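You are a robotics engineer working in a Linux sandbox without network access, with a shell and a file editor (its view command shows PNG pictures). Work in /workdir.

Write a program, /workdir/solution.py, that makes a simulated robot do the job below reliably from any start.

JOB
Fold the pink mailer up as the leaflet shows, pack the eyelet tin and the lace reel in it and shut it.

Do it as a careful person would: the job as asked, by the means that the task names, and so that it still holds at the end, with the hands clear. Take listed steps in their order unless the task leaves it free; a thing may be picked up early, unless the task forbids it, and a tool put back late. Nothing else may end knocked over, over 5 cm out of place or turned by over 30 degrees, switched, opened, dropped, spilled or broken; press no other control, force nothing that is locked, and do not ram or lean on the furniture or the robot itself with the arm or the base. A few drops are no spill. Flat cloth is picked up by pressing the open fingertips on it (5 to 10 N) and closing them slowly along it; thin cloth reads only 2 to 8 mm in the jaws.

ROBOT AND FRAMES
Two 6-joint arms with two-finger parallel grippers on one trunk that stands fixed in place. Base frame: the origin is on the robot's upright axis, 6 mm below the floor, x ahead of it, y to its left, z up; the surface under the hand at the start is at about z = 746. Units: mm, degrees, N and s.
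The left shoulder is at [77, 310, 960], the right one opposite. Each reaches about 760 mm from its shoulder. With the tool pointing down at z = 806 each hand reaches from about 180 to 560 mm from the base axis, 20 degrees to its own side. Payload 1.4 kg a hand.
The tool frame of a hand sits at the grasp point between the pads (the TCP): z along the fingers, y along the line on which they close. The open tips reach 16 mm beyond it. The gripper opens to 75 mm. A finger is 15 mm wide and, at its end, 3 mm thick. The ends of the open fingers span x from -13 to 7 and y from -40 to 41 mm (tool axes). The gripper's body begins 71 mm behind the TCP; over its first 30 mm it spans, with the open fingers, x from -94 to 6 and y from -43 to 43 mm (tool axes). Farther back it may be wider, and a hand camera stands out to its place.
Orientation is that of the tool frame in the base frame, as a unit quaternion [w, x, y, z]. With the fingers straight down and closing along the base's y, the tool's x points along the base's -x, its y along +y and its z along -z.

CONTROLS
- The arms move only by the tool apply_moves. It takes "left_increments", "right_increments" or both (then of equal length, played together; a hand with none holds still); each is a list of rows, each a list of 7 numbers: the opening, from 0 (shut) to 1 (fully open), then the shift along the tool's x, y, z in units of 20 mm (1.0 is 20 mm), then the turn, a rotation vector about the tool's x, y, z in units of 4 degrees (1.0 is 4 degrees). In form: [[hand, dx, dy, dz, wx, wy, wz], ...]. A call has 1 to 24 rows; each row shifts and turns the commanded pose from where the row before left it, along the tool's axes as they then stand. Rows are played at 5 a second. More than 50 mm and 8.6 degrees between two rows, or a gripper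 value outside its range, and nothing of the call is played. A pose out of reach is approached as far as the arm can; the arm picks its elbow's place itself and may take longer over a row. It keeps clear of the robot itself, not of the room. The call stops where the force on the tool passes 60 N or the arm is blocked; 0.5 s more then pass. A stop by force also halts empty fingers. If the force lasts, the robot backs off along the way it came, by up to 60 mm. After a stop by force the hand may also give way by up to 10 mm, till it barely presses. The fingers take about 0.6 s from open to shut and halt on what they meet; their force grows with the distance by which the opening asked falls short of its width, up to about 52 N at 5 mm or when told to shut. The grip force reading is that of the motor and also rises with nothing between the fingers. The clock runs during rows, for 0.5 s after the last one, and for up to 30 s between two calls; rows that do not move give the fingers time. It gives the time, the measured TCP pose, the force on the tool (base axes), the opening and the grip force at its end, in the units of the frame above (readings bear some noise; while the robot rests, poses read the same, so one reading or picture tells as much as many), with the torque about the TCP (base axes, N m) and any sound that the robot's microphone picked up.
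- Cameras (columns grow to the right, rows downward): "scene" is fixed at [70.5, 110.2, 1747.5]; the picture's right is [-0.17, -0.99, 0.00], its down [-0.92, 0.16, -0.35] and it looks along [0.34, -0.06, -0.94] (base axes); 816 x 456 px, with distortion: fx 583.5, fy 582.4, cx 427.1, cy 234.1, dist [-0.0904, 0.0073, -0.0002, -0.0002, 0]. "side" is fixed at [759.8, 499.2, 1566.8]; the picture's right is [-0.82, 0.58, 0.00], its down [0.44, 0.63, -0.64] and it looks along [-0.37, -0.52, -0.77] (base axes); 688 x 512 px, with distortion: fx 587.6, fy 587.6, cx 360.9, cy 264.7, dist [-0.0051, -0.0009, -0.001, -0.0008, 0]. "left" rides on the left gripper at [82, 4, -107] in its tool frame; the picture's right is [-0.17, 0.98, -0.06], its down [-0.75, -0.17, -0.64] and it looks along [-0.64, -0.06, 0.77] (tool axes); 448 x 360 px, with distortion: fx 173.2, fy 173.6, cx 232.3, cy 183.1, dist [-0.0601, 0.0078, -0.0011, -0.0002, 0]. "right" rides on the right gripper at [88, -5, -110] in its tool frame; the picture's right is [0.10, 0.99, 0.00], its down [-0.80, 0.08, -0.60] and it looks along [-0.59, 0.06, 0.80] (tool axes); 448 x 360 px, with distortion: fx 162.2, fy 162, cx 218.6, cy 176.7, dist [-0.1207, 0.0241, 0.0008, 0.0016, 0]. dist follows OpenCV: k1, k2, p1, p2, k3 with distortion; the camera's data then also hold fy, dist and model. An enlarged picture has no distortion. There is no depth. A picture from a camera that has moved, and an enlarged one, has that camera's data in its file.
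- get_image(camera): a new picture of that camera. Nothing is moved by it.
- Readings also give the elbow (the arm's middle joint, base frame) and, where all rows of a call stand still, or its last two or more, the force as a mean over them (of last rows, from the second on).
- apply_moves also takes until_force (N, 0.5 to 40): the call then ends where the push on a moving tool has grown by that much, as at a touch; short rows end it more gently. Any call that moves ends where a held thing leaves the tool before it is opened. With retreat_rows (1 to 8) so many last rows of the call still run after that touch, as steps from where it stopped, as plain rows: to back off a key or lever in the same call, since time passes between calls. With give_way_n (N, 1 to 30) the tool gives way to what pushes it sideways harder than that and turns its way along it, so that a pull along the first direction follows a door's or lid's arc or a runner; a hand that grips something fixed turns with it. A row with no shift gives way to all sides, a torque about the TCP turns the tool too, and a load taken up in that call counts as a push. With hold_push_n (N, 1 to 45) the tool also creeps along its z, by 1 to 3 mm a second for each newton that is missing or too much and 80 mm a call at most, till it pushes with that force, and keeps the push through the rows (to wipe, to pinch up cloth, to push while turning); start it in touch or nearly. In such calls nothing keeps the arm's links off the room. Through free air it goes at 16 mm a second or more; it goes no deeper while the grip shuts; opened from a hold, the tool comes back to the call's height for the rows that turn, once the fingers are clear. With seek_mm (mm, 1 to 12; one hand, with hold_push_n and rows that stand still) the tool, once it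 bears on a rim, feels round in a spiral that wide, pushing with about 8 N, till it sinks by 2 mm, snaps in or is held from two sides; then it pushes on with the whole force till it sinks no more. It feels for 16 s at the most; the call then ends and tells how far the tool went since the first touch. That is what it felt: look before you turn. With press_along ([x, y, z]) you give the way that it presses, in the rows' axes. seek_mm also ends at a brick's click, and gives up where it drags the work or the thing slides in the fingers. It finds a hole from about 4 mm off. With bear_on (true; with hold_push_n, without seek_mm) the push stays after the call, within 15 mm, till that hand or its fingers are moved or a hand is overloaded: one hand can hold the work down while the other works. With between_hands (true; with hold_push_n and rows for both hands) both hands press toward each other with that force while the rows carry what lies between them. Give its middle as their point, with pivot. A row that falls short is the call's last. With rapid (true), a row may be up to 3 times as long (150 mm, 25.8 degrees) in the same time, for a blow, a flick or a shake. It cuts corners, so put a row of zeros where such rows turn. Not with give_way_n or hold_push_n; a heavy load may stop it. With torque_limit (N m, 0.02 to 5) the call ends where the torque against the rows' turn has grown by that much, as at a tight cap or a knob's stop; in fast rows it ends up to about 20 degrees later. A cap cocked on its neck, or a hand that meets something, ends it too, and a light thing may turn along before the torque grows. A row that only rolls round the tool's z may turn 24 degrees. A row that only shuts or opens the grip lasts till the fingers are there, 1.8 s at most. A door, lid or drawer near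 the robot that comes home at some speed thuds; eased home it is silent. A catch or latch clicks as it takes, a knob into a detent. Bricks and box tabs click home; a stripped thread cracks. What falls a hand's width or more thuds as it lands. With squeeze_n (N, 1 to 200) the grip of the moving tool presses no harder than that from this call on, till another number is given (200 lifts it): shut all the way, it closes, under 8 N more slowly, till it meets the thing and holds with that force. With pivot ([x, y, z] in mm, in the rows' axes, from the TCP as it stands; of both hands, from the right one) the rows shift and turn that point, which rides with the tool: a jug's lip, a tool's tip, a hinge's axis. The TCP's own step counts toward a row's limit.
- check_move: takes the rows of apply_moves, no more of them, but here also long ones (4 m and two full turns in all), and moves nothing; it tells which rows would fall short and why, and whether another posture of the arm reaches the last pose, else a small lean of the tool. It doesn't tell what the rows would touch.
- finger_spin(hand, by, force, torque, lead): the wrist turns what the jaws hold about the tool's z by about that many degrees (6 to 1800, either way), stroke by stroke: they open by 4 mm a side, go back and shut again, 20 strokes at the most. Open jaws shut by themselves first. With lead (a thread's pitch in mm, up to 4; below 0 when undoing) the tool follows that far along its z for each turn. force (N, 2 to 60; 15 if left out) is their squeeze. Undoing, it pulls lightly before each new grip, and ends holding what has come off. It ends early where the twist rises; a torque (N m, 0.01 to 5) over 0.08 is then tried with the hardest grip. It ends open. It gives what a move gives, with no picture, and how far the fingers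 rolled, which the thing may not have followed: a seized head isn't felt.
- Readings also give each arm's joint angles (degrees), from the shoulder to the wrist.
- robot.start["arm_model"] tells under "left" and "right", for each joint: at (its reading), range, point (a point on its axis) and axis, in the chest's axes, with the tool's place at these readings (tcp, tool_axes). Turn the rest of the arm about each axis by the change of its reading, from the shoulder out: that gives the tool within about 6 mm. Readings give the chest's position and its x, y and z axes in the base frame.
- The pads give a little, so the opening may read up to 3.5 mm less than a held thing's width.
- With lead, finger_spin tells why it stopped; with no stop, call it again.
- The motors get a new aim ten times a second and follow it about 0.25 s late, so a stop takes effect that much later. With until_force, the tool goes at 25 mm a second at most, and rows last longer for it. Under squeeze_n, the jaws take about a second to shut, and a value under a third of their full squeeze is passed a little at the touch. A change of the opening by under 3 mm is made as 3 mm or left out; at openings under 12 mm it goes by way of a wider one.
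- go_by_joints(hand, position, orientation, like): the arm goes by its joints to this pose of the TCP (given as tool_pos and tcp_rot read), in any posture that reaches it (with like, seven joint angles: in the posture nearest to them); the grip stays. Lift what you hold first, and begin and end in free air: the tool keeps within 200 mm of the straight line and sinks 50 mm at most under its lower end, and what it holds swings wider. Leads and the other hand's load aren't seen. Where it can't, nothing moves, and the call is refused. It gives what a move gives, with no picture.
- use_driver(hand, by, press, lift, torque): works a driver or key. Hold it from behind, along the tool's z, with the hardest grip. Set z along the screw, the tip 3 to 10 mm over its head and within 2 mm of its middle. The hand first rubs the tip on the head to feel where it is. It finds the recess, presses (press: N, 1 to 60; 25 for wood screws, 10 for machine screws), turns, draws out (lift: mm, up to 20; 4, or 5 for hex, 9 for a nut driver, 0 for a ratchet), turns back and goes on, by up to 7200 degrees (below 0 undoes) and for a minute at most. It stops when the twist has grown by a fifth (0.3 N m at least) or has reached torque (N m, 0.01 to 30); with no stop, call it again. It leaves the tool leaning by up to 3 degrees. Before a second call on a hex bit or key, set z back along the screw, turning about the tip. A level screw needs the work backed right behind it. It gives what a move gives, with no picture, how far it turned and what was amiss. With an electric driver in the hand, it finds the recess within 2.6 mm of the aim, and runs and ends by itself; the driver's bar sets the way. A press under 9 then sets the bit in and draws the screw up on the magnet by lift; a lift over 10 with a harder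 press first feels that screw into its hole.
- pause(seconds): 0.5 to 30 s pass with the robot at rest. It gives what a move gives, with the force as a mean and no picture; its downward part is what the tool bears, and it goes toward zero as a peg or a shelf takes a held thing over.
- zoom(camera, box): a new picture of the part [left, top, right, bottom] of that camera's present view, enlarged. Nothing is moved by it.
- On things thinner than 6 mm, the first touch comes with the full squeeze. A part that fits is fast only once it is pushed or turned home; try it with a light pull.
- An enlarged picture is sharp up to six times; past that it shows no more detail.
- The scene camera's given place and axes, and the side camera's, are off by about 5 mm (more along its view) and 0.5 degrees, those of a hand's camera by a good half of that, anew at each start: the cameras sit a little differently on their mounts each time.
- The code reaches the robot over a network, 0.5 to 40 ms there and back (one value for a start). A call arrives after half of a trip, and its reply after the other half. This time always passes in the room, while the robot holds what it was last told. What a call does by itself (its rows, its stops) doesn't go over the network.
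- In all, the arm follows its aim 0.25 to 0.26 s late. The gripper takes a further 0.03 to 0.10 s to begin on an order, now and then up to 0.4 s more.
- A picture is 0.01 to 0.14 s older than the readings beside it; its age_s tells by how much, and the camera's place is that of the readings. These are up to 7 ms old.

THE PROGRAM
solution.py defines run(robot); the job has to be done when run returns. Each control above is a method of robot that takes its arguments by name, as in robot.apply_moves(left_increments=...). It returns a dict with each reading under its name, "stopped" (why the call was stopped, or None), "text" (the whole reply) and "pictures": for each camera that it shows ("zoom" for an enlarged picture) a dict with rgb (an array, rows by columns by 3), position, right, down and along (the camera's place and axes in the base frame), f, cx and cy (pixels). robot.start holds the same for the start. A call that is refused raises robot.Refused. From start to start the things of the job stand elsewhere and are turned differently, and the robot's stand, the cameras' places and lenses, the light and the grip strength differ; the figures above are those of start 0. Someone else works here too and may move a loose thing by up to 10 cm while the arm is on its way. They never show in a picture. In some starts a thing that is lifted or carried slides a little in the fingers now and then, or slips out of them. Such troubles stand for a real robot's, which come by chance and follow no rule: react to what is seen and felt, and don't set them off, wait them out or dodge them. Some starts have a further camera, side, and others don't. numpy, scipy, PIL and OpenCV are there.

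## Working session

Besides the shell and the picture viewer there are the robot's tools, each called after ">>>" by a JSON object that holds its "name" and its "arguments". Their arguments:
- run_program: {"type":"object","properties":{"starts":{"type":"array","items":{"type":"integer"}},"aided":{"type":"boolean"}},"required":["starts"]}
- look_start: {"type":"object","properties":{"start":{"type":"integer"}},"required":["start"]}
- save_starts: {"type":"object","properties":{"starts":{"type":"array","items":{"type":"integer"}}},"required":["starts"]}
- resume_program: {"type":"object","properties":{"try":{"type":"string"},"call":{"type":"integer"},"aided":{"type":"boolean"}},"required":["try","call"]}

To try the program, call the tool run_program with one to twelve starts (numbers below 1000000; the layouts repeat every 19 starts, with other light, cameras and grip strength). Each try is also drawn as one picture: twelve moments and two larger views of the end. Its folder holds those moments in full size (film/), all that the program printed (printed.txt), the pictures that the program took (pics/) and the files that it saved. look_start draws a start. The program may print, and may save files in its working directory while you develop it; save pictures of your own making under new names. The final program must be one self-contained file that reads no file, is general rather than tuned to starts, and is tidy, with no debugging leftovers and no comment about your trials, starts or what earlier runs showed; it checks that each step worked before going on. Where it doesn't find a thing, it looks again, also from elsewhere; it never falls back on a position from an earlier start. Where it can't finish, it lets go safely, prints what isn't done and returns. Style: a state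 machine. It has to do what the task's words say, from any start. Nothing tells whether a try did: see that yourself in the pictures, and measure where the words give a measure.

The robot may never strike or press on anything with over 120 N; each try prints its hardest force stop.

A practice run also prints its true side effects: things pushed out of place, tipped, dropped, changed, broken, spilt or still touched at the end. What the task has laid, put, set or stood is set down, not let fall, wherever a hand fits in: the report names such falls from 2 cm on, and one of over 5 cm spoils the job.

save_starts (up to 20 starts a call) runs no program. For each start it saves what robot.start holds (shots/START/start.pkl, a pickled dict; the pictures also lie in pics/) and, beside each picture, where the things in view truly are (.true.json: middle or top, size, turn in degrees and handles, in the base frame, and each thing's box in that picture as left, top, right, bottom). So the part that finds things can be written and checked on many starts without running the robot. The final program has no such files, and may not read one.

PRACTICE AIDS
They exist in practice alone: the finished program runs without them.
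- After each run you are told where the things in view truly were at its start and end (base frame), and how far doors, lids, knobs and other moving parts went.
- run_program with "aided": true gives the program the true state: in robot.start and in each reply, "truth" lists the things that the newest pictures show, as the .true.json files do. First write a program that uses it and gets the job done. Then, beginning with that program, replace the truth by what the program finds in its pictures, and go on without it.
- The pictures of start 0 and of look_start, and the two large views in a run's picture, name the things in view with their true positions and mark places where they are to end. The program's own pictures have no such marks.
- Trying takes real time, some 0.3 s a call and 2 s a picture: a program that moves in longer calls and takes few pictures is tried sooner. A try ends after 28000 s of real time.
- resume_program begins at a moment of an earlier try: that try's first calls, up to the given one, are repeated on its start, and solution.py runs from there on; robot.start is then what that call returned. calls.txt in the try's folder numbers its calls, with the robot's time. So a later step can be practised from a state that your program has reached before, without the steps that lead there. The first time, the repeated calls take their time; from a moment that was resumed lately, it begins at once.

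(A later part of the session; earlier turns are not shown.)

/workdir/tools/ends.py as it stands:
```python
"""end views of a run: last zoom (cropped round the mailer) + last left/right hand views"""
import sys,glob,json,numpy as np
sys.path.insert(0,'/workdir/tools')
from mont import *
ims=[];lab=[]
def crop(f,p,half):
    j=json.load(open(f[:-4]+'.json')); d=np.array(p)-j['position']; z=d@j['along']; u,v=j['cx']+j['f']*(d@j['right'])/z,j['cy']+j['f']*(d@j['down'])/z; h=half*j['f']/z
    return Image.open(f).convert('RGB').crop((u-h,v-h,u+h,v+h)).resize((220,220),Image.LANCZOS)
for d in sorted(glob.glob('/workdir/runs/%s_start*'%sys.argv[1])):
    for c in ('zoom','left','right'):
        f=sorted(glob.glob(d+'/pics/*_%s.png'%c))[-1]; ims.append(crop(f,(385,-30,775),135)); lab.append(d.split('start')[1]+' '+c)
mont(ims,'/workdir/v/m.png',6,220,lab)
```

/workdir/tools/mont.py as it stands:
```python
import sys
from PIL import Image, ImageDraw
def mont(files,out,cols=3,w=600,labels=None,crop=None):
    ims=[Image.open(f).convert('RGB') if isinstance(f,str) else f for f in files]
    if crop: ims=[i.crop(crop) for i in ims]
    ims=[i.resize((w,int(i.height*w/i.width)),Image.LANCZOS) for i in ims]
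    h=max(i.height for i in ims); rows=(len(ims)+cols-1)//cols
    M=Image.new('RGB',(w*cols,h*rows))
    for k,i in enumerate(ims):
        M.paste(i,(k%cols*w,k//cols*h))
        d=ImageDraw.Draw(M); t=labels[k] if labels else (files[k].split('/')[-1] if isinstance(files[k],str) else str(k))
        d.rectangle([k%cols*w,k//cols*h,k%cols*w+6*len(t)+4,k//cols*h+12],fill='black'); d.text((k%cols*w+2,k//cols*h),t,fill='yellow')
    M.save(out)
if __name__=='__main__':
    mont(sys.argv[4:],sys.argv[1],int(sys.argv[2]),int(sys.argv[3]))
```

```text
truly, at the start (base frame, mm): pink mailer middle [363.0, -92.0, 744.0], turned -91.0 degrees; eyelet tin middle [591.0, 98.0, 752.0], turned -33.0 degrees; pink mailer inside top [367.0, -92.0, 746.0], turned -91.0 degrees; lace reel middle [594.0, -360.0, 751.0], turned -3.0 degrees; yellow baby t-shirt middle [322.0, -553.0, 764.0], its own corners (two of the hem, then the upper outer ends) [[243.0, -614.0, 745.0], [295.0, -612.0, 765.0], [392.0, -653.0, 746.0], [309.0, -454.0, 744.0]], the middle of its top edge [398.0, -603.0, 751.0], 26% lying open; board rest middle [461.0, 431.0, 748.0], turned -13.0 degrees; spacer strip middle [488.0, 361.0, 753.0], turned -15.0 degrees; spacer strip middle [500.0, 408.0, 752.0], turned -15.0 degrees; spacer strip middle [494.0, 311.0, 751.0], turned -31.0 degrees; spacer strip middle [529.0, 481.0, 751.0], turned -8.0 degrees; spacer strip middle [525.0, 503.0, 752.0], turned -15.0 degrees; book page middle [438.0, 186.0, 757.0], turned -97.0 degrees; board rest middle [479.0, 181.0, 748.0], turned -97.0 degrees; book page middle [520.0, 176.0, 757.0], turned -97.0 degrees; pink mailer right inner wall middle [360.0, -268.0, 744.0], turned to -0.0 degrees (shut 90.0, open 0.0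); book page middle [590.0, 580.0, 756.0], turned -119.0 degrees
truly, at the end (base frame, mm): pink mailer middle [375.0, -35.0, 744.0], turned -91.0 degrees; eyelet tin middle [378.0, -8.0, 755.0], turned -3.0 degrees; pink mailer inside top [379.0, -35.0, 746.0], turned -91.0 degrees; lace reel middle [380.0, -61.0, 754.0], turned 5.0 degrees; book page middle [438.0, 186.0, 757.0], turned -97.0 degrees; board rest middle [479.0, 181.0, 748.0], turned -97.0 degrees; book page middle [520.0, 176.0, 757.0], turned -97.0 degrees; pink mailer left wall top middle [376.0, 40.0, 805.0], turned to 94.2 degrees (shut 90.0, open 0.0); pink mailer right wall top middle [374.0, -110.0, 806.0], turned to 86.9 degrees (shut 90.0, open 0.0); spacer strip middle [494.0, 311.0, 751.0], turned -31.0 degrees; pink mailer left outer wall middle [376.0, 43.0, 775.0], turned to 89.6 degrees (shut 90.0, open 0.0); pink mailer right outer wall middle [374.0, -114.0, 775.0], turned to 89.6 degrees (shut 90.0, open 0.0); pink mailer right back ear middle [401.0, -110.0, 773.0], turned to 90.0 degrees (shut 90.0, open 0.0); pink mailer left back ear middle [403.0, 39.0, 773.0], turned to 90.0 degrees (shut 90.0, open 0.0); pink mailer left inner wall middle [376.0, 36.0, 775.0], turned to 85.1 degrees (shut 90.0, open 0.0); pink mailer right inner wall middle [374.0, -106.0, 776.0], turned to 92.4 degrees (shut 90.0, open 0.0)
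truly, parts that move: pink mailer right inner wall turns from 90 (shut) to 0 (open) degrees: -0 at the start, -0 to 110.2 on the way, 92.4 at the end; pink mailer right wall top turns from 90 (shut) to 0 (open) degrees: -0 at the start, -0.1 to 99 on the way, 86.9 at the end; pink mailer right front ear turns from 90 (shut) to 0 (open) degrees: -0 at the start, -19.6 to 172 on the way, 89.9 at the end; pink mailer right outer wall turns from 90 (shut) to 0 (open) degrees: -0 at the start, -0 to 90.7 on the way, 89.6 at the end; pink mailer right back ear turns from 90 (shut) to 0 (open) degrees: 0 at the start, 0 to 172 on the way, 90 at the end; pink mailer left inner wall turns from 90 (shut) to 0 (open) degrees: -0 at the start, -0 to 109 on the way, 85.1 at the end; pink mailer left wall top turns from 90 (shut) to 0 (open) degrees: -0 at the start, -0 to 94.3 on the way, 94.2 at the end; pink mailer left outer wall turns from 90 (shut) to 0 (open) degrees: -0 at the start, -0 to 91.7 on the way, 89.6 at the end
The mailer is folded, packed and shut.

start 308: the program ran to its end; ended at 1083 s after 485 calls; force stops 0; side effects: none; picture: runs/150_start308/film.png
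truly, at the start (base frame, mm): pink mailer middle [436.0, -11.0, 743.0], turned -81.0 degrees; eyelet tin middle [687.0, 296.0, 750.0], turned -120.0 degrees; pink mailer inside top [440.0, -11.0, 745.0], turned -81.0 degrees; lace reel middle [616.0, -177.0, 751.0], turned -180.0 degrees; spacer strip middle [440.0, 521.0, 754.0], turned -3.0 degrees; spacer strip middle [437.0, 474.0, 744.0], turned -3.0 degrees; yellow baby t-shirt middle [452.0, -408.0, 763.0], its own corners (two of the hem, then the upper outer ends) [[387.0, -483.0, 743.0], [438.0, -472.0, 763.0], [541.0, -493.0, 745.0], [421.0, -313.0, 743.0]], the middle of its top edge [537.0, -442.0, 750.0], 26% lying open; spacer strip middle [443.0, 569.0, 754.0], turned -3.0 degrees; board rest middle [422.0, 603.0, 747.0], turned 20.0 degrees; spacer strip middle [446.0, 617.0, 753.0], turned -4.0 degrees; book page middle [461.0, 335.0, 755.0], turned -114.0 degrees; spacer strip middle [448.0, 665.0, 751.0], turned -4.0 degrees; board rest middle [502.0, 316.0, 746.0], turned -114.0 degrees; book page middle [543.0, 298.0, 755.0], turned -114.0 degrees; thumb nut middle [582.0, 389.0, 748.0], turned 45.0 degrees; book back board middle [587.0, 561.0, 765.0], turned -93.0 degrees
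truly, at the end (base frame, mm): pink mailer middle [371.0, -21.0, 743.0], turned -90.0 degrees; eyelet tin middle [377.0, 11.0, 753.0], turned -172.0 degrees; pink mailer inside top [375.0, -21.0, 745.0], turned -90.0 degrees; lace reel middle [377.0, -49.0, 754.0], turned 177.0 degrees; book page middle [461.0, 335.0, 755.0], turned -114.0 degrees; pink mailer right wall top middle [371.0, -97.0, 805.0], turned to 85.3 degrees (shut 90.0, open 0.0); pink mailer left wall top middle [372.0, 54.0, 804.0], turned to 94.7 degrees (shut 90.0, open 0.0); board rest middle [502.0, 316.0, 746.0], turned -114.0 degrees; pink mailer right outer wall middle [371.0, -100.0, 774.0], turned to 89.6 degrees (shut 90.0, open 0.0); yellow baby t-shirt middle [452.0, -408.0, 763.0], its own corners (two of the hem, then the upper outer ends) [[387.0, -483.0, 743.0], [438.0, -472.0, 763.0], [541.0, -493.0, 745.0], [421.0, -313.0, 743.0]], the middle of its top edge [537.0, -442.0, 750.0], 26% lying open; pink mailer left outer wall middle [372.0, 57.0, 774.0], turned to 89.6 degrees (shut 90.0, open 0.0); pink mailer right back ear middle [398.0, -97.0, 772.0], turned to 89.9 degrees (shut 90.0, open 0.0); pink mailer left back ear middle [399.0, 53.0, 772.0], turned to 89.4 degrees (shut 90.0, open 0.0); pink mailer right inner wall middle [371.0, -93.0, 775.0], turned to 94.0 degrees (shut 90.0, open 0.0); book page middle [543.0, 298.0, 755.0], turned -114.0 degrees; pink mailer left inner wall middle [372.0, 50.0, 774.0], turned to 84.6 degrees (shut 90.0, open 0.0)
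truly, parts that move: pink mailer left inner wall turns from 90 (shut) to 0 (open) degrees: -0 at the start, -0 to 109.9 on the way, 84.6 at the end; pink mailer right inner wall turns from 90 (shut) to 0 (open) degrees: -0 at the start, -0 to 110.6 on the way, 94 at the end; pink mailer left wall top turns from 90 (shut) to 0 (open) degrees: -0 at the start, -0.1 to 95 on the way, 94.7 at the end; pink mailer left outer wall turns from 90 (shut) to 0 (open) degrees: -0 at the start, -0 to 90.9 on the way, 89.6 at the end; pink mailer left back ear turns from 90 (shut) to 0 (open) degrees: 0 at the start, 0 to 172 on the way, 89.4 at the end; pink mailer left lid wing turns from 90 (shut) to 0 (open) degrees: 0 at the start, 0 to 165.7 on the way, 97.9 at the end; pink mailer left front ear turns from 90 (shut) to 0 (open) degrees: -0 at the start, -8 to 172 on the way, 89.4 at the end; pink mailer back wall turns from 90 (shut) to 0 (open) degrees: -0 at the start, -0.1 to 91.3 on the way, 91.2 at the end
The mailer is folded, packed and shut.

start 309: the program ran to its end; ended at 1064 s after 480 calls; force stops 0; side effects: none; picture: runs/150_start309/film.png
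truly, at the start (base frame, mm): pink mailer middle [234.0, 114.0, 734.0], turned -90.0 degrees; eyelet tin middle [370.0, 318.0, 741.0], turned -57.0 degrees; pink mailer inside top [238.0, 114.0, 736.0], turned -90.0 degrees; lace reel middle [479.0, 22.0, 741.0], turned 160.0 degrees; yellow baby t-shirt middle [371.0, -384.0, 754.0], its own corners (two of the hem, then the upper outer ends) [[325.0, -472.0, 734.0], [372.0, -450.0, 755.0], [477.0, -446.0, 736.0], [319.0, -299.0, 734.0]], the middle of its top edge [462.0, -398.0, 741.0], 26% lying open; book page middle [255.0, 405.0, 746.0], turned -77.0 degrees; pink mailer left inner wall middle [233.0, 290.0, 734.0], turned to -0.0 degrees (shut 90.0, open 0.0); pink mailer left wall top middle [233.0, 257.0, 734.0], turned to -0.0 degrees (shut 90.0, open 0.0); board rest middle [215.0, 396.0, 738.0], turned -77.0 degrees; rose button middle [376.0, 397.0, 740.0], turned 149.0 degrees; thumb nut middle [332.0, 436.0, 738.0], turned 47.0 degrees; pink mailer left back ear middle [311.0, 211.0, 734.0], turned to 0.0 degrees (shut 90.0, open 0.0); book page middle [175.0, 387.0, 746.0], turned -77.0 degrees; pink mailer left outer wall middle [233.0, 223.0, 734.0], turned to -0.0 degrees (shut 90.0, open 0.0); pink mailer left lid wing middle [390.0, 204.0, 734.0], turned to 0.0 degrees (shut 90.0, open 0.0); thumb nut middle [373.0, 478.0, 738.0], turned 63.0 degrees
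truly, at the end (base frame, mm): pink mailer middle [381.0, -18.0, 734.0], turned -90.0 degrees; eyelet tin middle [388.0, 14.0, 744.0], turned -1.0 degrees; pink mailer inside top [385.0, -18.0, 736.0], turned -90.0 degrees; lace reel middle [392.0, -41.0, 744.0], turned -158.0 degrees; yellow baby t-shirt middle [371.0, -384.0, 754.0], its own corners (two of the hem, then the upper outer ends) [[325.0, -472.0, 734.0], [372.0, -450.0, 755.0], [477.0, -446.0, 736.0], [319.0, -299.0, 734.0]], the middle of its top edge [462.0, -398.0, 741.0], 26% lying open; pink mailer right wall top middle [382.0, -93.0, 796.0], turned to 86.5 degrees (shut 90.0, open 0.0); pink mailer left wall top middle [380.0, 57.0, 795.0], turned to 93.5 degrees (shut 90.0, open 0.0); pink mailer right outer wall middle [382.0, -97.0, 765.0], turned to 89.6 degrees (shut 90.0, open 0.0); pink mailer left outer wall middle [380.0, 60.0, 765.0], turned to 89.6 degrees (shut 90.0, open 0.0); pink mailer right back ear middle [409.0, -93.0, 763.0], turned to 89.8 degrees (shut 90.0, open 0.0); pink mailer left back ear middle [407.0, 57.0, 763.0], turned to 90.1 degrees (shut 90.0, open 0.0); pink mailer right inner wall middle [382.0, -90.0, 766.0], turned to 92.8 degrees (shut 90.0, open 0.0); pink mailer left inner wall middle [380.0, 53.0, 765.0], turned to 85.8 degrees (shut 90.0, open 0.0); mailer leaflet middle [617.0, 256.0, 865.0], turned -77.0 degrees; pink mailer left lid wing middle [382.0, 47.0, 771.0], turned to 94.3 degrees (shut 90.0, open 0.0); pink mailer right lid wing middle [383.0, -81.0, 771.0], turned to 101.2 degrees (shut 90.0, open 0.0)
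truly, parts that move: pink mailer left inner wall turns from 90 (shut) to 0 (open) degrees: -0 at the start, -0 to 109.1 on the way, 85.8 at the end; pink mailer left wall top turns from 90 (shut) to 0 (open) degrees: -0 at the start, -0 to 93.6 on the way, 93.5 at the end; pink mailer left back ear turns from 90 (shut) to 0 (open) degrees: 0 at the start, 0 to 172 on the way, 90.1 at the end; pink mailer left outer wall turns from 90 (shut) to 0 (open) degrees: -0 at the start, -0 to 91.1 on the way, 89.6 at the end; pink mailer left lid wing turns from 90 (shut) to 0 (open) degrees: 0 at the start, 0 to 170.1 on the way, 94.3 at the end; pink mailer left front ear turns from 90 (shut) to 0 (open) degrees: -0 at the start, -13.7 to 172 on the way, 90 at the end; pink mailer back wall turns from 90 (shut) to 0 (open) degrees: -0 at the start, -0 to 91.3 on the way, 91.2 at the end; pink mailer lid turns from 90 (shut) to 0 (open) degrees: -0 at the start, -4 to 91.5 on the way, 91.5 at the end
The mailer is folded, packed and shut.

start 310: the program ran to its end; ended at 1056 s after 481 calls; force stops 0; side effects: none; picture: runs/150_start310/film.png
truly, at the start (base frame, mm): pink mailer middle [429.0, 142.0, 742.0], turned -77.0 degrees; eyelet tin middle [597.0, 7.0, 749.0], turned 24.0 degrees; pink mailer inside top [433.0, 143.0, 743.0], turned -77.0 degrees; lace reel middle [538.0, 385.0, 750.0], turned 135.0 degrees; pink mailer left front ear middle [331.0, 218.0, 742.0], turned to -0.0 degrees (shut 90.0, open 0.0); pink mailer left wall top middle [396.0, 281.0, 742.0], turned to -0.0 degrees (shut 90.0, open 0.0); pink mailer left outer wall middle [404.0, 248.0, 742.0], turned to -0.0 degrees (shut 90.0, open 0.0); pink mailer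 left inner wall middle [388.0, 313.0, 742.0], turned to -0.0 degrees (shut 90.0, open 0.0); yellow baby t-shirt middle [543.0, -305.0, 762.0], its own corners (two of the hem, then the upper outer ends) [[501.0, -395.0, 742.0], [546.0, -370.0, 762.0], [651.0, -362.0, 743.0], [486.0, -223.0, 741.0]], the middle of its top edge [634.0, -314.0, 748.0], 26% lying open; pink mailer front wall middle [352.0, 124.0, 742.0], turned to 0.0 degrees (shut 90.0, open 0.0); book page middle [319.0, 449.0, 754.0], turned -77.0 degrees; pink mailer left back ear middle [482.0, 254.0, 742.0], turned to 0.0 degrees (shut 90.0, open 0.0); board rest middle [364.0, 460.0, 746.0], turned -77.0 degrees; pink mailer back wall middle [506.0, 160.0, 742.0], turned to -0.0 degrees (shut 90.0, open 0.0); book page middle [410.0, 470.0, 754.0], turned -77.0 degrees; pink mailer right front ear middle [375.0, 30.0, 742.0], turned to -0.0 degrees (shut 90.0, open 0.0)
truly, at the end (base frame, mm): pink mailer middle [378.0, -10.0, 742.0], turned -92.0 degrees; eyelet tin middle [369.0, -43.0, 752.0], turned -2.0 degrees; pink mailer inside top [382.0, -11.0, 743.0], turned -92.0 degrees; lace reel middle [381.0, 18.0, 753.0], turned 123.0 degrees; yellow baby t-shirt middle [541.0, -305.0, 761.0], its own corners (two of the hem, then the upper outer ends) [[501.0, -395.0, 742.0], [547.0, -370.0, 762.0], [651.0, -361.0, 743.0], [485.0, -223.0, 741.0]], the middle of its top edge [633.0, -314.0, 748.0], 27% lying open; pink mailer left wall top middle [381.0, 65.0, 803.0], turned to 94.8 degrees (shut 90.0, open 0.0); pink mailer right wall top middle [375.0, -86.0, 803.0], turned to 87.0 degrees (shut 90.0, open 0.0); pink mailer left outer wall middle [381.0, 68.0, 773.0], turned to 89.6 degrees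 (shut 90.0, open 0.0); pink mailer right outer wall middle [375.0, -89.0, 773.0], turned to 89.5 degrees (shut 90.0, open 0.0); pink mailer left back ear middle [408.0, 64.0, 770.0], turned to 89.4 degrees (shut 90.0, open 0.0); pink mailer right back ear middle [402.0, -87.0, 770.0], turned to 89.4 degrees (shut 90.0, open 0.0); pink mailer left inner wall middle [381.0, 61.0, 773.0], turned to 84.5 degrees (shut 90.0, open 0.0); pink mailer left front ear middle [353.0, 66.0, 771.0], turned to 89.4 degrees (shut 90.0, open 0.0); pink mailer right inner wall middle [375.0, -82.0, 773.0], turned to 92.3 degrees (shut 90.0, open 0.0); pink mailer left lid wing middle [382.0, 52.0, 779.0], turned to 100.9 degrees (shut 90.0, open 0.0); pink mailer right lid wing middle [377.0, -73.0, 779.0], turned to 100.4 degrees (shut 90.0, open 0.0)
truly, parts that move: pink mailer left front ear turns from 90 (shut) to 0 (open) degrees: -0 at the start, -13 to 172 on the way, 89.4 at the end; pink mailer left wall top turns from 90 (shut) to 0 (open) degrees: -0 at the start, -0 to 95 on the way, 94.8 at the end; pink mailer left outer wall turns from 90 (shut) to 0 (open) degrees: -0 at the start, -0 to 91.6 on the way, 89.6 at the end; pink mailer left inner wall turns from 90 (shut) to 0 (open) degrees: -0 at the start, -0 to 109.3 on the way, 84.5 at the end; pink mailer front wall turns from 90 (shut) to 0 (open) degrees: 0 at the start, 0 to 141.1 on the way, 89.2 at the end; pink mailer left back ear turns from 90 (shut) to 0 (open) degrees: 0 at the start, 0 to 172 on the way, 89.4 at the end; pink mailer back wall turns from 90 (shut) to 0 (open) degrees: -0 at the start, -0 to 91.3 on the way, 91.2 at the end; pink mailer right front ear turns from 90 (shut) to 0 (open)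 degrees: -0 at the start, -13 to 172 on the way, 89.4 at the end
The mailer is folded, packed and shut.
```

```bash
cd /workdir; python3 tools/ends.py 150
```

```text
(no output)
```

View /workdir/v/m.png

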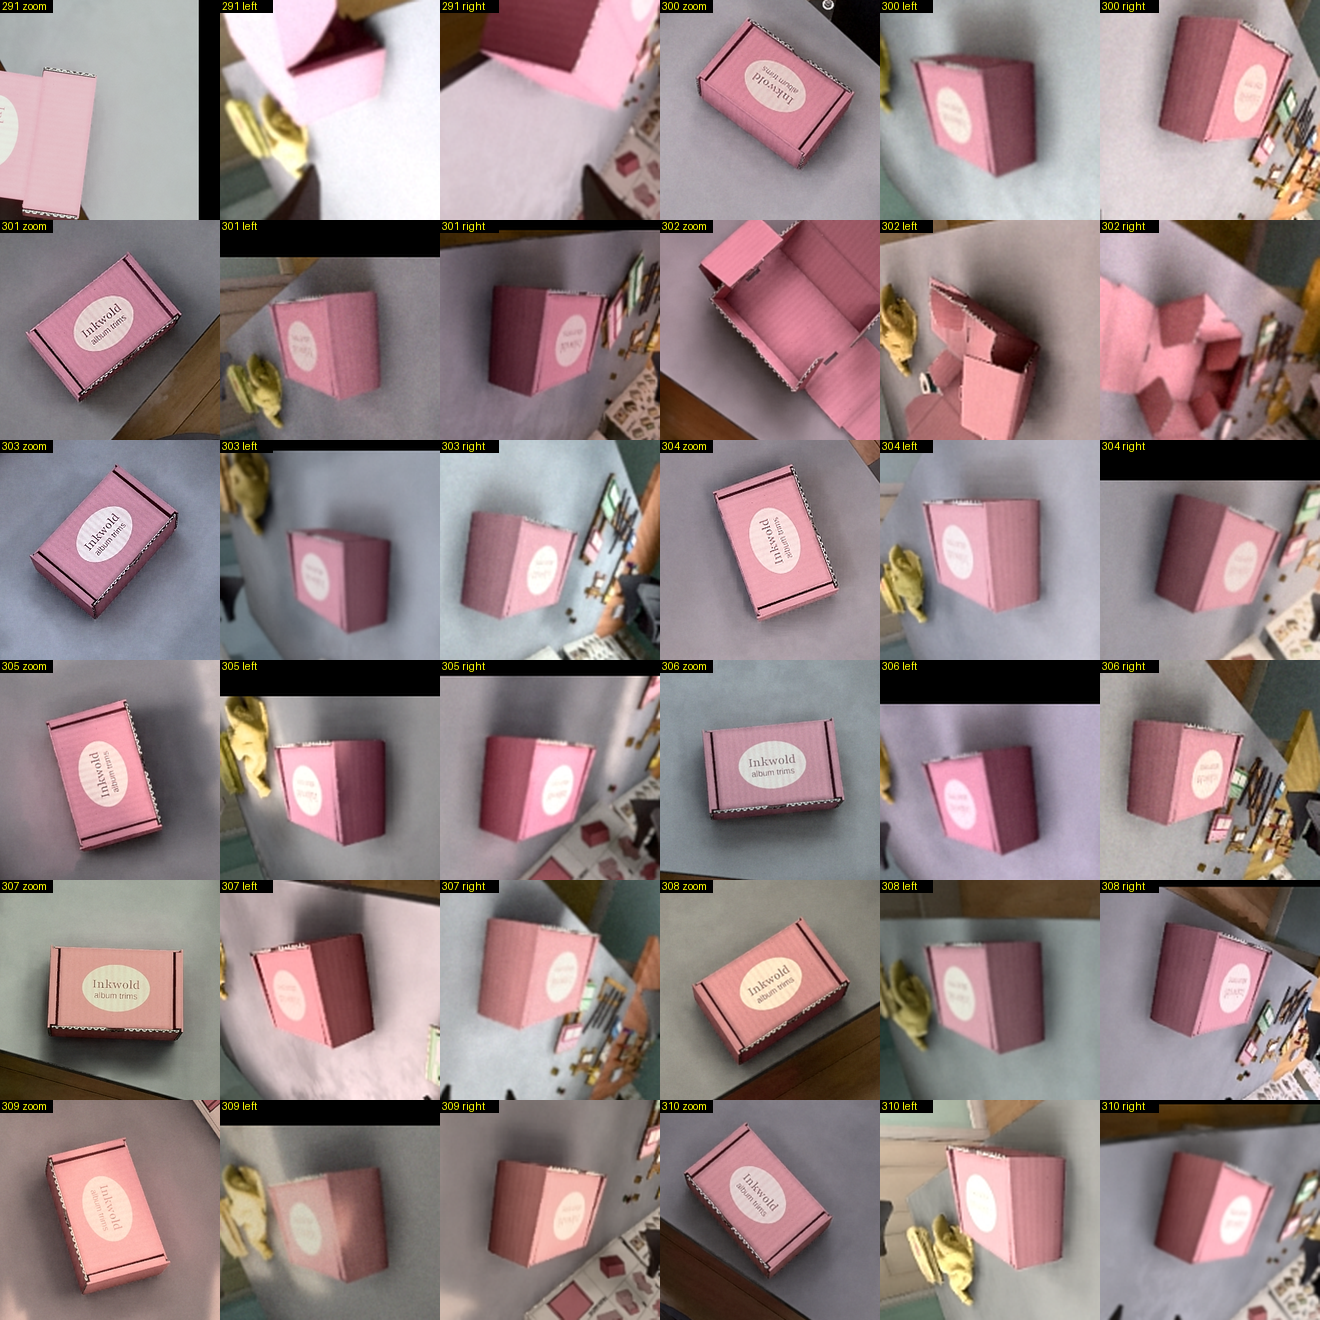

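```bash
cd /workdir && sed -n 1,330p src/h_fold.py
```

```text
# ---------------------------------------------------------------- folding the tray

CORNER = vec(6.5, 0, 16)
PINCH = vec(0, 0, 8)
SETTING_TIME = 6


def press_down(arm, x, y, grip, rotation=None):
    """Queues holding the card on the table with both fingertips."""
    arm.to((x, y, 110), along(arm, 38) if rotation is None else rotation, CORNER, grip, pace=40)
    arm.to((x, y, 10))
    arm.to((x, y, CARD / 2), force=-EZ, pace=3)
    arm.to(force=-14 * EZ, rows=3)


def let_up(arm):
    arm.to(rows=3)
    arm.by(10 * EZ, pace=5)
    arm.by(100 * EZ)


def brace(holder, arm):
    """Queues for the holding hand the force that meets the other hand's push; half of it if it only presses on the card."""
    push = (0.5 if holder.grip else 1) * arm.force @ holder.work[:3, :3]
    holder.to(force=(-push[0], -push[1], holder.force[2]), rows=len(arm.queue) - len(holder.queue))


def pinch(body, arm, place, squeeze=18):
    """Shuts the fingers on one layer of card."""
    arm.to(place, grip=0, rows=7)
    body.play(squeeze_n=squeeze)
    if not arm.holds(0.8, 4):
        body.pause(1)
    if not arm.holds(0.8, 5):
        raise Trouble(f'the {arm.hand} fingers missed the card')


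class Hinge:
    """A flat panel that turns about a crease: a point of the crease, the way the panel runs and its length."""

    def __init__(self, point, way, length):
        self.point, self.way, self.length = vec(*point, 0), vec(*way, 0), length
        self.axis = np.cross(self.way, EZ)

    def turned(self, angle, out, up=0):
        return turn(angle * self.axis) @ (out * self.way + up * EZ)

    def place(self, angle, out, up=0):
        return self.point + self.turned(angle, out, up)

    def angle_of(self, place):
        return np.degrees(np.arctan2(place[2] + 1, (place - self.point) @ self.way))

    def pad(self, rotation, height=0):
        """The point on the shut fingers that faces the panel's edge, at a height over their tips."""
        x, y, _ = -self.way @ rotation
        return 6.5 if max(x, -rotation[2, 0]) > 0.1 else 0.7, np.sign(y) * (3 + 0.135 * height), 16 - height


def lift_edge(job, arm, hinge, rotation, top, push):
    """Presses a fingertip against a flat panel's cut edge and lifts the panel by friction to an angle."""
    body, holder, length, way = job.body, job.other(arm), hinge.length, hinge.way
    arm.to(hinge.place(0, length + 8, 90), rotation, hinge.pad(rotation), 0, pace=40)
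    arm.to(hinge.place(0, length + 8, 5))
    body.play()
    arm.to(hinge.place(0, length + 5, -2.5), force=-EZ, pace=2)
    arm.to(hinge.place(0, length + 4, -2.5), force=-6 * EZ)
    body.play()
    for out, inward, down in ((3, 0, 2.5), (-1, 2, 2.5), (-2, push, 3), (-2, push, 5), (-2, push, 3)):
        arm.to(hinge.place(0, length + out, -3), force=-inward * way - down * EZ, pace=2)
        brace(holder, arm)
    body.play()
    reached = aim = 0
    lift = 1.3
    for _ in range(8):
        for aim in np.linspace(aim, min(reached + 18, top + 3), 4)[1:]:
            arm.to(hinge.place(aim, length - 2, -1.5), turn(aim / 2 * hinge.axis) @ rotation,
                   force=hinge.turned(aim, -push, lift), pace=9, swing=5)
        brace(holder, arm)
        body.play()
        reached = hinge.angle_of(arm.place())
        lift += 0.1 * (aim - reached)
        if reached > top - 3:
            break
    for out in (0, 3, 12):
        arm.to(hinge.place(min(reached, top + 5), length + out))
        brace(holder, arm)
    arm.by(hinge.turned(top, 8), rotation=rotation)


def push_over(job, arm, hinge, rotation, rest, leans, push, end=174):
    """Lays a panel that stands a little open over flat, and holds it there till its crease has set."""
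    def leaning(angle):
        return turn(-np.interp(angle, (90, 150), leans) * hinge.axis) @ rotation

    body, length, way = job.body, hinge.length, hinge.way
    height = min(length * sin(rest) - 2, 12)
    edge = hinge.place(rest, length, -1.5)
    arm.to(edge + 12 * way + 10 * EZ, leaning(0), hinge.pad(rotation, height), 0)
    arm.to(edge + 10 * way)
    body.play()
    arm.to(edge + 3 * way, pace=3)
    arm.to(edge, force=-2 * way, pace=3)
    arm.to(force=-push * way)
    body.play()
    for angle in np.arange(rest + 5, 91, 7):
        inward = np.interp(angle, (50, 80), (push, 0))
        arm.to(hinge.place(angle, length - 1, -1.5), force=hinge.turned(angle, -inward, 1.5), pace=12)
    for angle in (*range(100, end - 1, 9), end, end):
        deeper = np.interp(angle, (end - 30, end), (5 + 2 * min(job.failures, 3), 0))
        arm.to(hinge.place(angle, length - height - deeper, -1.5), leaning(angle), hinge.pad(rotation),
               force=hinge.turned(angle, 0, np.interp(angle, (100, end - 30, end), (1.8, 2.8, end / 30))), pace=12)
    body.play()
    body.pause(SETTING_TIME)
    for angle in np.linspace(end - 14, 0.43 * end, 7):
        arm.to(hinge.place(angle, length - height, -1.5), leaning(angle), pace=15)
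    arm.by(60 * EZ)


def fold_back_ear(job, arm, hold=(20, 40), heading=0, back=0):
    """The other hand, turned by a heading, holds the blank down at a place on its own side."""
    holder, s = job.other(arm), arm.sign
    press_down(holder, hold[0], -hold[1] * s, 45, turn(heading * EZ) @ along(holder, 38))
    holder.to(force=-17 * EZ)
    job.body.play()
    lift_edge(job, arm, Hinge((64, 75 * s), (0, s), 45), turn(20 * s * EZ) @ across(arm), 42, 7 + job.failures % 3)
    push_over(job, arm, Hinge((72, 75 * s), (0, s), 45), across(arm, back), 15, (12, 0), 4)
    job.stand_back(arm)
    job.body.play()
    let_up(holder)
    job.angles[arm.hand + ' back ear'] = 102


def on_back_ear(arm, angle):
    return vec(49, 75 * arm.sign, 0) + turn(-angle * EY) @ vec(39, 0, 29)


def take_back_ear(job, arm, back):
    beside = on_back_ear(arm, job.angles['back']) - 4 * arm.sign * EY
    arm.to(beside + turn(-back * EY) @ vec(-15, 0, 70), across(arm, back), PINCH, 30, pace=40)
    arm.to(beside + turn(-back * EY) @ vec(0, 0, 30))
    arm.to(beside, pace=10)
    job.body.play()
    pinch(job.body, arm, on_back_ear(arm, job.angles['back']))


def swing_back_wall(job, arm, back, end):
    """Pinches the standing back ear and turns the back wall up by it. The hand keeps its hold."""
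    start = job.angles['back']
    take_back_ear(job, arm, back)
    for angle in np.linspace(start, end, int((end - start) / 5) + 2):
        arm.to(on_back_ear(arm, angle), across(arm, back + angle - start), force=turn(-angle * EY) @ vec(-0.6, 0, 0.8))
    job.body.play()
    job.angles['back'] = end


def leave_pinch(arm, grip=24):
    """Queues opening the fingers, drawing them up along the card and going out to the hand's own side."""
    jaws = arm.goal[:3, 1] @ arm.work[:3, :3]
    arm.to(grip=grip, rows=3)
    arm.by(55 * unit(EZ - jaws[2] * jaws))
    arm.by((0, 30 * arm.sign, 15))


def bend_back_wall(job, arm):
    """One stroke that leaves the back wall standing more steeply."""
    start = job.angles['back']
    back = max(start - 38, -8)
    swing_back_wall(job, arm, back, start + 50 - back)
    job.body.pause(SETTING_TIME)
    leave_pinch(arm)
    job.stand_back(arm)
    job.body.play()
    job.angles['back'] *= 0.48


def raise_back_wall(job):
    press_down(job.left, -25, 35, 36)
    job.body.play()
    bend_back_wall(job, job.right)
    let_up(job.left)


def tip_on_lid(job, arm):
    """Presses the back wall flat, so that the base rocks up off the table."""
    hinge, start = Hinge((49, 15 * arm.sign), (1, 0), 61), job.angles['back']
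    arm.to(hinge.place(start, 50, 12) + 60 * EZ, along(arm, 38), CORNER + 16 * arm.sign * EY, 29, pace=40)
    arm.to(hinge.place(start, 50, 12))
    for angle in np.linspace(start, 0, 9):
        arm.to(hinge.place(angle, 50, CARD / 2), pace=6)
    arm.to(force=-10 * EZ, rows=2)


def raise_front_wall(job):
    """Takes the front wall in the air, and keeps it up while the base comes down again."""
    body, arm, holder = job.body, job.right, job.left

    def hold(base, wall, out=42):
        return vec(49 - 98 * cos(base) - out * cos(wall), 36 * arm.sign, 98 * sin(base) + out * sin(wall))

    tip_on_lid(job, holder)
    start, steep = job.angles['back'], 60
    job.angles.update(base=start)
    body.play()
    rotation = along(arm, 35, 90 - steep)
    arm.to(hold(start, start) + 55 * vec(-cos(steep), 0, sin(steep)), rotation, PINCH, 60, pace=40)
    arm.to(hold(start, start), pace=15)
    body.play(squeeze_n=200)
    for angle in np.linspace(start, steep, 5):
        arm.to(hold(angle, angle), grip=np.interp(angle, (start, steep), (60, 20)))
    pinch(body, arm, None, 22)
    let_up(holder)
    job.stand_back(holder)
    body.play()
    for share in np.linspace(0, 1, 12):
        wall = steep + share * (95 - steep)
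        arm.to(hold(steep * (1 - share), wall), along(arm, 35, 90 - wall), force=-3 * share * EZ)
    job.angles.update(base=0, back=start)
    body.play()
    arm.to(hold(0, 78), along(arm, 35, 12))
    leave_pinch(arm, 50)
    job.angles['front'] = 55


def hold_base(job, arm):
    press_down(arm, 28, 5 * arm.sign, 26, along(arm, 38, -11))
    arm.to(force=(-2, 0, -15))
    job.body.play()
    job.angles['base'] = 0


def set_base_down(job):
    """Rocks a mailer that has tipped on its lid back. If it tips again, its back wall is bent up further."""
    holder = min(job.left, job.right, key=lambda arm: job.angles[arm.hand + ' outer'] > 20)
    hold_base(job, holder)
    if job.failures:
        bend_back_wall(job, job.other(holder))
    let_up(holder)


def fold_front_wall(job):
    """Leads the front wall well over with a fingertip, and holds it there till its crease has set."""
    arm, holder, hinge, rest = job.right, job.left, Hinge((-49, -24), (-1, 0), 61.5), job.angles['front']

    def behind(angle):
        place = hinge.place(angle, 60, -1.5) - (1.5, 0, 11) if angle < 90 else hinge.place(angle, 47 - job.failures, -1.5)
        return dict(place=place, rotation=along(arm, 35, np.interp(angle, (90, 150), (0, 30))), pace=12)

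    hold_base(job, holder)
    edge = behind(rest)['place']
    arm.to((-100, -30, 100), along(arm, 35), hinge.pad(along(arm, 35)), 0, pace=40)
    arm.to(edge + (-12, 0, 10))
    arm.to(edge - 10 * EX)
    job.body.play()
    arm.to(edge, force=1.5 * EX, pace=3)
    angles = np.linspace(rest, 150, 17)
    lead(job, arm, [behind(angle) for angle in angles],
         [np.column_stack([hinge.turned(angle, 1), hinge.turned(angle, 0, 1)]) for angle in angles], vec(0, 2))
    job.body.pause(SETTING_TIME)
    for angle in np.linspace(135, 66, 7):
        arm.to(**behind(angle))
        brace(holder, arm)
    arm.by(60 * EZ)
    job.stand_back(arm)
    job.body.play()
    let_up(holder)
    job.angles['front'] = 90


def hold_front_wall(job, arm, angle=86):
    """Holds the mailer down by its front wall, and that just short of upright, where the side walls pass it.

    The hand comes leaning back where the creased tuck flap hangs over the tray.
    """
    hinge, back = Hinge((-49, 48 * arm.sign), (-1, 0), 61.5), 12 * (job.angles['flap'] > 25)
    arm.to(hinge.place(job.angles['front'], 110) - back * EX, along(arm, 36, back), TIP, 46 - back, pace=40)
    arm.to(hinge.place(job.angles['front'], 45) - 8 * arm.sign * EY - 4 * EZ, along(arm, 36, back / 3), pace=15)
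    job.body.play()
    arm.to(hinge.place(angle, 41) - 8 * arm.sign * EY, along(arm, 36, 90 - angle))
    pinch(job.body, arm, None)
    arm.to(force=-8 * EZ, rows=2)
    job.body.play()
    job.angles['front'] = angle


def lead(job, arm, moves, axes, force):
    """Pushes held card along a path. The aim stays just ahead of the finger, and the force follows its lag."""
    holder, last, aim, reached = job.other(arm), len(moves) - 1, 0, 0
    places, landed_off = np.array([move['place'] for move in moves]), holder.lag() * (holder.grip > 0)
    for _ in range(last):
        for aim in range(aim + 1, min(reached + 3, last) + 1) or [aim]:
            arm.to(**moves[aim], force=axes[aim] @ force)
        brace(holder, arm)
        job.body.play()
        lag = arm.lag() - (holder.lag() - landed_off) * (1, 1, 0)
        reached = np.linalg.norm(places - (places[aim] - lag), axis=1).argmin()
        force = force + 0.07 * lag @ axes[aim]
        if aim == last and reached >= last - 1 or np.linalg.norm(force) > 11:
            break
    if reached < 0.72 * last:
        raise Trouble(f'the card does not give way to the {arm.hand} finger')


def sweep_flat(job, arm, crease, way, side, radius, rotation, gap=0):
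    """Sweeps a flap of an upright panel round with one finger, and pinches it flat on the panel till it has set."""
    body, holder, grip = job.body, job.other(arm), min(74, radius + 24)
    finger = (0, np.sign(rotation[:, 1] @ side) * (grip / 2 + 1.5), 16)

    def ahead(angle):
        return cos(angle) * side - sin(angle) * way

    def behind(angle):
        clear = 1.5 + 3 * abs(cos(angle)) + 9 * abs(sin(angle))
        return crease + radius * ahead(angle - 90) - clear * ahead(angle)

    arm.to(behind(-22) + 75 * EZ, rotation, finger, grip, pace=40)
    arm.to(behind(-22), pace=15)
    body.play(squeeze_n=200)
    arm.to(behind(0), pace=6)
    angles = range(0, 161, 8)
    lead(job, arm, [dict(place=behind(angle)) for angle in angles],
         [np.column_stack([ahead(angle - 100), ahead(angle - 10)]) for angle in angles], vec(0, 2))
    flat = crease - (radius + 4) * way
    for width in range(int(grip) - 10, 14, -10):
        arm.to(flat + (min((behind(160) - crease) @ side, width - 3) - width / 2) * side, point=TIP, grip=width,
               force=-side)
    arm.to(flat + max(gap / 2 - 2, 1.5) * side, grip=gap, rows=6)
    brace(holder, arm)
```

```bash
cd /workdir && sed -n 330,570p src/h_fold.py; ls runs/150_start302/pics | grep zoom.png | tr '\n' ' '; cat tools/ends.py
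```

```text
    brace(holder, arm)
    body.play(squeeze_n=22)
    body.pause(SETTING_TIME)
    arm.to(flat + 12 * way + 4 * side, grip=18 + gap / 2, rows=3)
    arm.to(crease - 12 * way + 6 * side, grip=30 + gap / 2, rows=2)
    arm.to(crease + 30 * way + 6 * side, pace=12)
    arm.by(75 * EZ)


def fold_front_ear(job, arm):
    holder, s = job.other(arm), arm.sign
    hold_front_wall(job, holder, 90)
    sweep_flat(job, arm, vec(-49, 75 * s, 18), s * EY, EX, 33, along(arm, 35))
    job.stand_back(arm)
    job.body.play()
    leave_pinch(holder)
    job.angles[arm.hand + ' front ear'] = 102


def inner_wall(arm, outer, top, inner):
    return panel_poses({arm.hand + ' outer': outer, arm.hand + ' top': top, arm.hand + ' inner': inner})[arm.hand + ' inner']


def follow(job, arm, holder):
    """Shifts the working hand's frame by as much as the holding hand has given way."""
    arm.work = job.mailer @ frame(origin=-holder.lag() * (1, 1, 0))


def lift_side_wall(job, arm):
    """Tilts the mailer to get a finger under its side wall, stands that up and creases its top."""
    body, holder, s = job.body, job.other(arm), arm.sign
    spot, finger = vec(-28, 161 * s, -CARD / 2), vec(6.5, -2 * s, 16)
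    hold_front_wall(job, holder)
    held = inverse(job.mailer) @ holder.goal
    tilted = about(vec(0, -205 * s, 0), 10 * s * EX) @ held
    holder.to(apply(tilted, holder.point), tilted[:3, :3], swing=2)
    under = vec(spot[0], 178 * s, 32)
    arm.to(under + (0, 50 * s, 70), across(arm, 20, 45), finger, 0, pace=40)
    arm.to(under + (0, 45 * s, 8))
    body.play()
    arm.to(under, pace=10)
    body.play()
    holder.to(apply(held, holder.point), held[:3, :3], rows=8)
    holder.to(force=-8 * EZ, rows=2)
    arm.to(apply(inner_wall(arm, 55, 0, 0), spot), rows=8, force=(0, -0.7 * s, 0.5))
    for outer in (67, 79, 90):
        arm.to(apply(inner_wall(arm, outer, 0, 0), spot), across(arm, 20, 45 - (outer - 55) / 2), force=-1.5 * s * EY)
    brace(holder, arm)
    body.play()
    for top in range(10, 101, 15):
        follow(job, arm, holder)
        pose = inner_wall(arm, 90, top, 10)
        arm.to(apply(pose, spot), force=4 * pose[:3, 2] - s * EY, rows=2)
        brace(holder, arm)
        if top % 30 == 10:
            body.play()
    body.pause(SETTING_TIME)
    for angle in (80, 65, 50, 40):
        arm.to(apply(inner_wall(arm, angle, angle, 0), spot), pace=15)
        brace(holder, arm)
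    arm.by((0, 25 * s, 40))
    job.stand_back(arm)
    body.play()
    leave_pinch(holder)
    job.angles.update({arm.hand + ' outer': 50, arm.hand + ' top': 50, arm.hand + ' inner': 5})


def stand_outer_wall(job, arm, spot, back):
    """Queues standing the outer wall up by the inner wall. The outer finger comes after it, under the ridge."""
    s, stance = arm.sign, (across(arm, back, 34), (6.5, -38 * arm.sign, 16), 74)
    outer, top, inner = (job.angles[f'{arm.hand} {name}'] for name in ('outer', 'top', 'inner'))
    if top + inner < 75:
        way = [apply(inner_wall(arm, angle, top + max(angle - outer, 0) / 3, inner), spot)
               for angle in (outer - 10, *np.linspace(outer, 82, 5))]
    else:
        way = np.linspace((spot[0], 125 * s, 82), (spot[0], 35 * s, 82), 9)
    arm.to(way[0] + 60 * EZ, *stance, pace=40)
    arm.to(way[0])
    job.body.play(squeeze_n=16)
    for place, push in zip(way[1:], np.linspace(0.8, 1.5, len(way) - 1)):
        arm.to(place, force=(0, -s * push, -0.5))


def play_against(job, arm):
    """Plays a hand's work on a side wall. The holding hand meets its push and, on the front wall, tells where the tray goes."""
    holder = job.other(arm)
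    holder.to(force=holder.force @ holder.work[:3, :3] * (1, 0, 1) - arm.force @ arm.work[:3, :3] * EY, rows=len(arm.queue))
    job.body.play()
    if job.angles[holder.hand + ' outer'] > 80:
        follow(job, arm, holder)


def roll_side_wall(job, arm):
    """Rolls the inner wall over the ears with one finger, while the other keeps the outer wall upright."""
    s, back = arm.sign, 33
    spot = vec(-14, 192 * s, -CARD / 2)

    def roll(top, inner, lean, inward):
        pose = inner_wall(arm, 90, top, inner)
        tip = apply(pose, spot)
        grip = (82 - s * tip[1]) / cos(lean)
        rotation = across(arm, np.interp(tip[2], (10, 45), (28, back)), lean)
        arm.to(tip, rotation, (6.5, -s * grip / 2, 16), grip, (0, -inward * s, 2 * pose[2, 2]), 8, rows=2)

    stand_outer_wall(job, arm, spot, back)
    for steps in ([(64, 8, 32, 2)], [(68, 10, 28, 2), (75, 18, 20, 1.5)],
                  [(80, 22, 19, 1.5), (85, 28, 17, 1), (88, 40, 14, 1), (86, 55, 10, 0), (84, 70, 7, 0), (78, 84, 4, 0)]):
        for step in steps:
            roll(*step)
        play_against(job, arm)
    if np.linalg.norm(arm.lag()) > 35:
        raise Trouble(f'the {arm.hand} inner wall does not roll in')


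def close_side_wall(job, arm):
    """Pinches the outer and the inner wall together at their foot."""
    s, low = arm.sign, 9 + np.clip(arm.lag()[2], -4, 2)
    for squeeze in (26, 36, 46):
        arm.to((-12, 70 * s, low), across(arm, 25, 2), CORNER, 27, force=-EZ, rows=3)
        arm.to((-12, 72 * s, low), grip=0, rows=2)
        arm.to((-12, 74 * s, low + 5), across(arm, 25, 6), force=EZ, rows=6)
        job.body.play(squeeze_n=squeeze)
        if arm.holds(6, 10.5):
            return
    raise Trouble(f'the {arm.hand} walls do not close')


def heard_click(job, arm):
    if 'click' in job.body.news:
        job.clicked.add(arm.hand)
    return arm.hand in job.clicked


def draw_tab_in(job, arm):
    """Slides the fingers down the pinched walls, ever more loosely, till the inner wall's tab clicks into its slot."""
    for squeeze, force in ((8, 16), (5, 20), (3, 20)):
        arm.to(rotation=across(arm, 25, 1), rows=2)
        arm.to(force=-force * EZ, rows=6)
        job.body.play(squeeze_n=squeeze)
        if heard_click(job, arm):
            break
    arm.to(arm.place(), rows=2)


def push_tab_in(job, arm):
    """Holds the walls loosely and leans the hand back till its palm bears on their top."""
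    s, rotation = arm.sign, across(arm, 53, 1)
    arm.to((-12, 74 * s, 16), grip=13, rows=3)
    arm.to((31, 74 * s, 24), rotation, pace=6, swing=4)
    job.body.play(squeeze_n=200)
    arm.to(grip=0, rows=5)
    arm.to((31, 74 * s, 14), pace=3)
    arm.to(force=(2, 0, -16 - 4 * job.failures), rows=7)
    job.body.play(squeeze_n=5)
    arm.to(arm.place(), rows=3)


def turn_held(arm, point, angles):
    """Queues turning a hand about a point of the work; it keeps its push."""
    pose = about(vec(*point), angles) @ inverse(arm.work) @ arm.goal
    arm.to(apply(pose, arm.point), pose[:3, :3], force=arm.force @ arm.work[:3, :3], swing=4)


def hold_back_wall(job, holder, angle):
    """Holds the back wall up by its ear, and swings that out a little to make room for the other arm."""
    swing_back_wall(job, holder, job.angles['back'] - 38, 89)
    turn_held(holder, (49, 75 * holder.sign, 0), -16 * holder.sign * EZ)
    job.body.play()
    job.glance(holder)
    reached = job.angles['back'] + job.angles['lid'] / 2
    if reached < 74:
        raise Trouble('the back wall has not come upright')
    turn_held(holder, (49, 0, 0), -np.clip(angle - reached, -10, 5) * EY)


def lock_side_wall(job, arm):
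    """The other hand holds the back wall up or, where a locked side wall already does that, the front wall."""
    holder, s, short = job.other(arm), arm.sign, 7 if job.failures else 3
    if first := job.angles[holder.hand + ' outer'] < 80:
        hold_back_wall(job, holder, 89 - short)
    else:
        hold_front_wall(job, holder)
    job.clicked.discard(arm.hand)
    job.body.news = ''
    roll_side_wall(job, arm)
    if first:
        turn_held(holder, (49, 0, 0), -short * EY)
        job.angles['back'] = 89
    close_side_wall(job, arm)
    (push_tab_in if job.failures else draw_tab_in)(job, arm)
    for grip, height in ((36, 12), (50, 25), (74, 50), (74, 85)):
        arm.to((-12, 85 * s, height), across(arm, 25 + height / 12, height / 5), (6.5, s * grip / 2, 16), grip, pace=10, rows=2)
    arm.by((0, 60 * s, 40))
    job.stand_back(arm)
    job.body.play()
    heard_click(job, arm)
    leave_pinch(holder)
    job.angles.update({arm.hand + ' outer': 90, arm.hand + ' top': 87, arm.hand + ' inner': 93})


def press_on_side_wall(job, arm, force):
    """Sets both fingertips on the top of a side wall, a little aside after a failure, and presses.

    They come down by short steps, each of which makes up for the lag after the one before.
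    """
    def check(least_height):
        job.body.play()
        if arm.place()[2] < least_height:
            arm.to(arm.place() + (0, 8 * s, 20), rows=2)
            job.body.play()
            raise Trouble(f'the {arm.hand} fingers slipped off the side wall')

    s, lag = arm.sign, 0
    top = vec(-12, s * (75, 73.5, 76.5)[job.failures % 3], 61)
    for out, height in ((5, 22), (0, 14), (0, 7)):
        arm.to(top + lag + (0, s * out, height), pace=8)
        job.body.play()
        lag = arm.lag()
    arm.to(top + lag, force=-EZ, pace=3)
    check(54)
    arm.to(top + lag / 2, force=(0, -s, -force), rows=int(force / 3))
    check(42)


def press_tab_home(job, arm):
    """Seats a side wall's tab in its slot by pressing on the wall's top."""
    holder, beside = job.other(arm), ((-15, 155 * arm.sign, 95), along(arm, 20, 15))
    if held := job.angles[holder.hand + ' outer'] < 20:
        hold_back_wall(job, holder, 89)
    job.body.news = ''
    arm.to(*beside, TIP, 24, pace=40)
    arm.to((-11, 92 * arm.sign, 88), along(arm, 3))
    press_on_side_wall(job, arm, 32 if job.failures else 24)
    heard_click(job, arm)
    arm.to(rows=3)
    arm.by(15 * EZ, pace=8)
    arm.to(*beside)
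    job.stand_back(arm)
    job.body.play()
    if held:
        leave_pinch(holder)
004_zoom.png 032_zoom.png 060_zoom.png 063_zoom.png 086_zoom.png 095_zoom.png 100_zoom.png 127_zoom.png 153_zoom.png 156_zoom.png 176_zoom.png 188_zoom.png 201_zoom.png 213_zoom.png 226_zoom.png 237_zoom.png 245_zoom.png 269_zoom.png 290_zoom.png 308_zoom.png 326_zoom.png 334_zoom.png 342_zoom.png 355_zoom.png 363_zoom.png 371_zoom.png 376_zoom.png 385_zoom.png 392_zoom.png 407_zoom.png 416_zoom.png 423_zoom.png 437_zoom.png 445_zoom.png 453_zoom.png 466_zoom.png """end views of a run: last zoom (cropped round the mailer) + last left/right hand views"""
import sys,glob,json,numpy as np
sys.path.insert(0,'/workdir/tools')
from mont import *
ims=[];lab=[]
def crop(f,p,half):
    j=json.load(open(f[:-4]+'.json')); d=np.array(p)-j['position']; z=d@j['along']; u,v=j['cx']+j['f']*(d@j['right'])/z,j['cy']+j['f']*(d@j['down'])/z; h=half*j['f']/z
    return Image.open(f).convert('RGB').crop((u-h,v-h,u+h,v+h)).resize((220,220),Image.LANCZOS)
for d in sorted(glob.glob('/workdir/runs/%s_start*'%sys.argv[1])):
    for c in ('zoom','left','right'):
        f=sorted(glob.glob(d+'/pics/*_%s.png'%c))[-1]; ims.append(crop(f,(385,-30,775),135)); lab.append(d.split('start')[1]+' '+c)
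mont(ims,'/workdir/v/m.png',6,220,lab)
```

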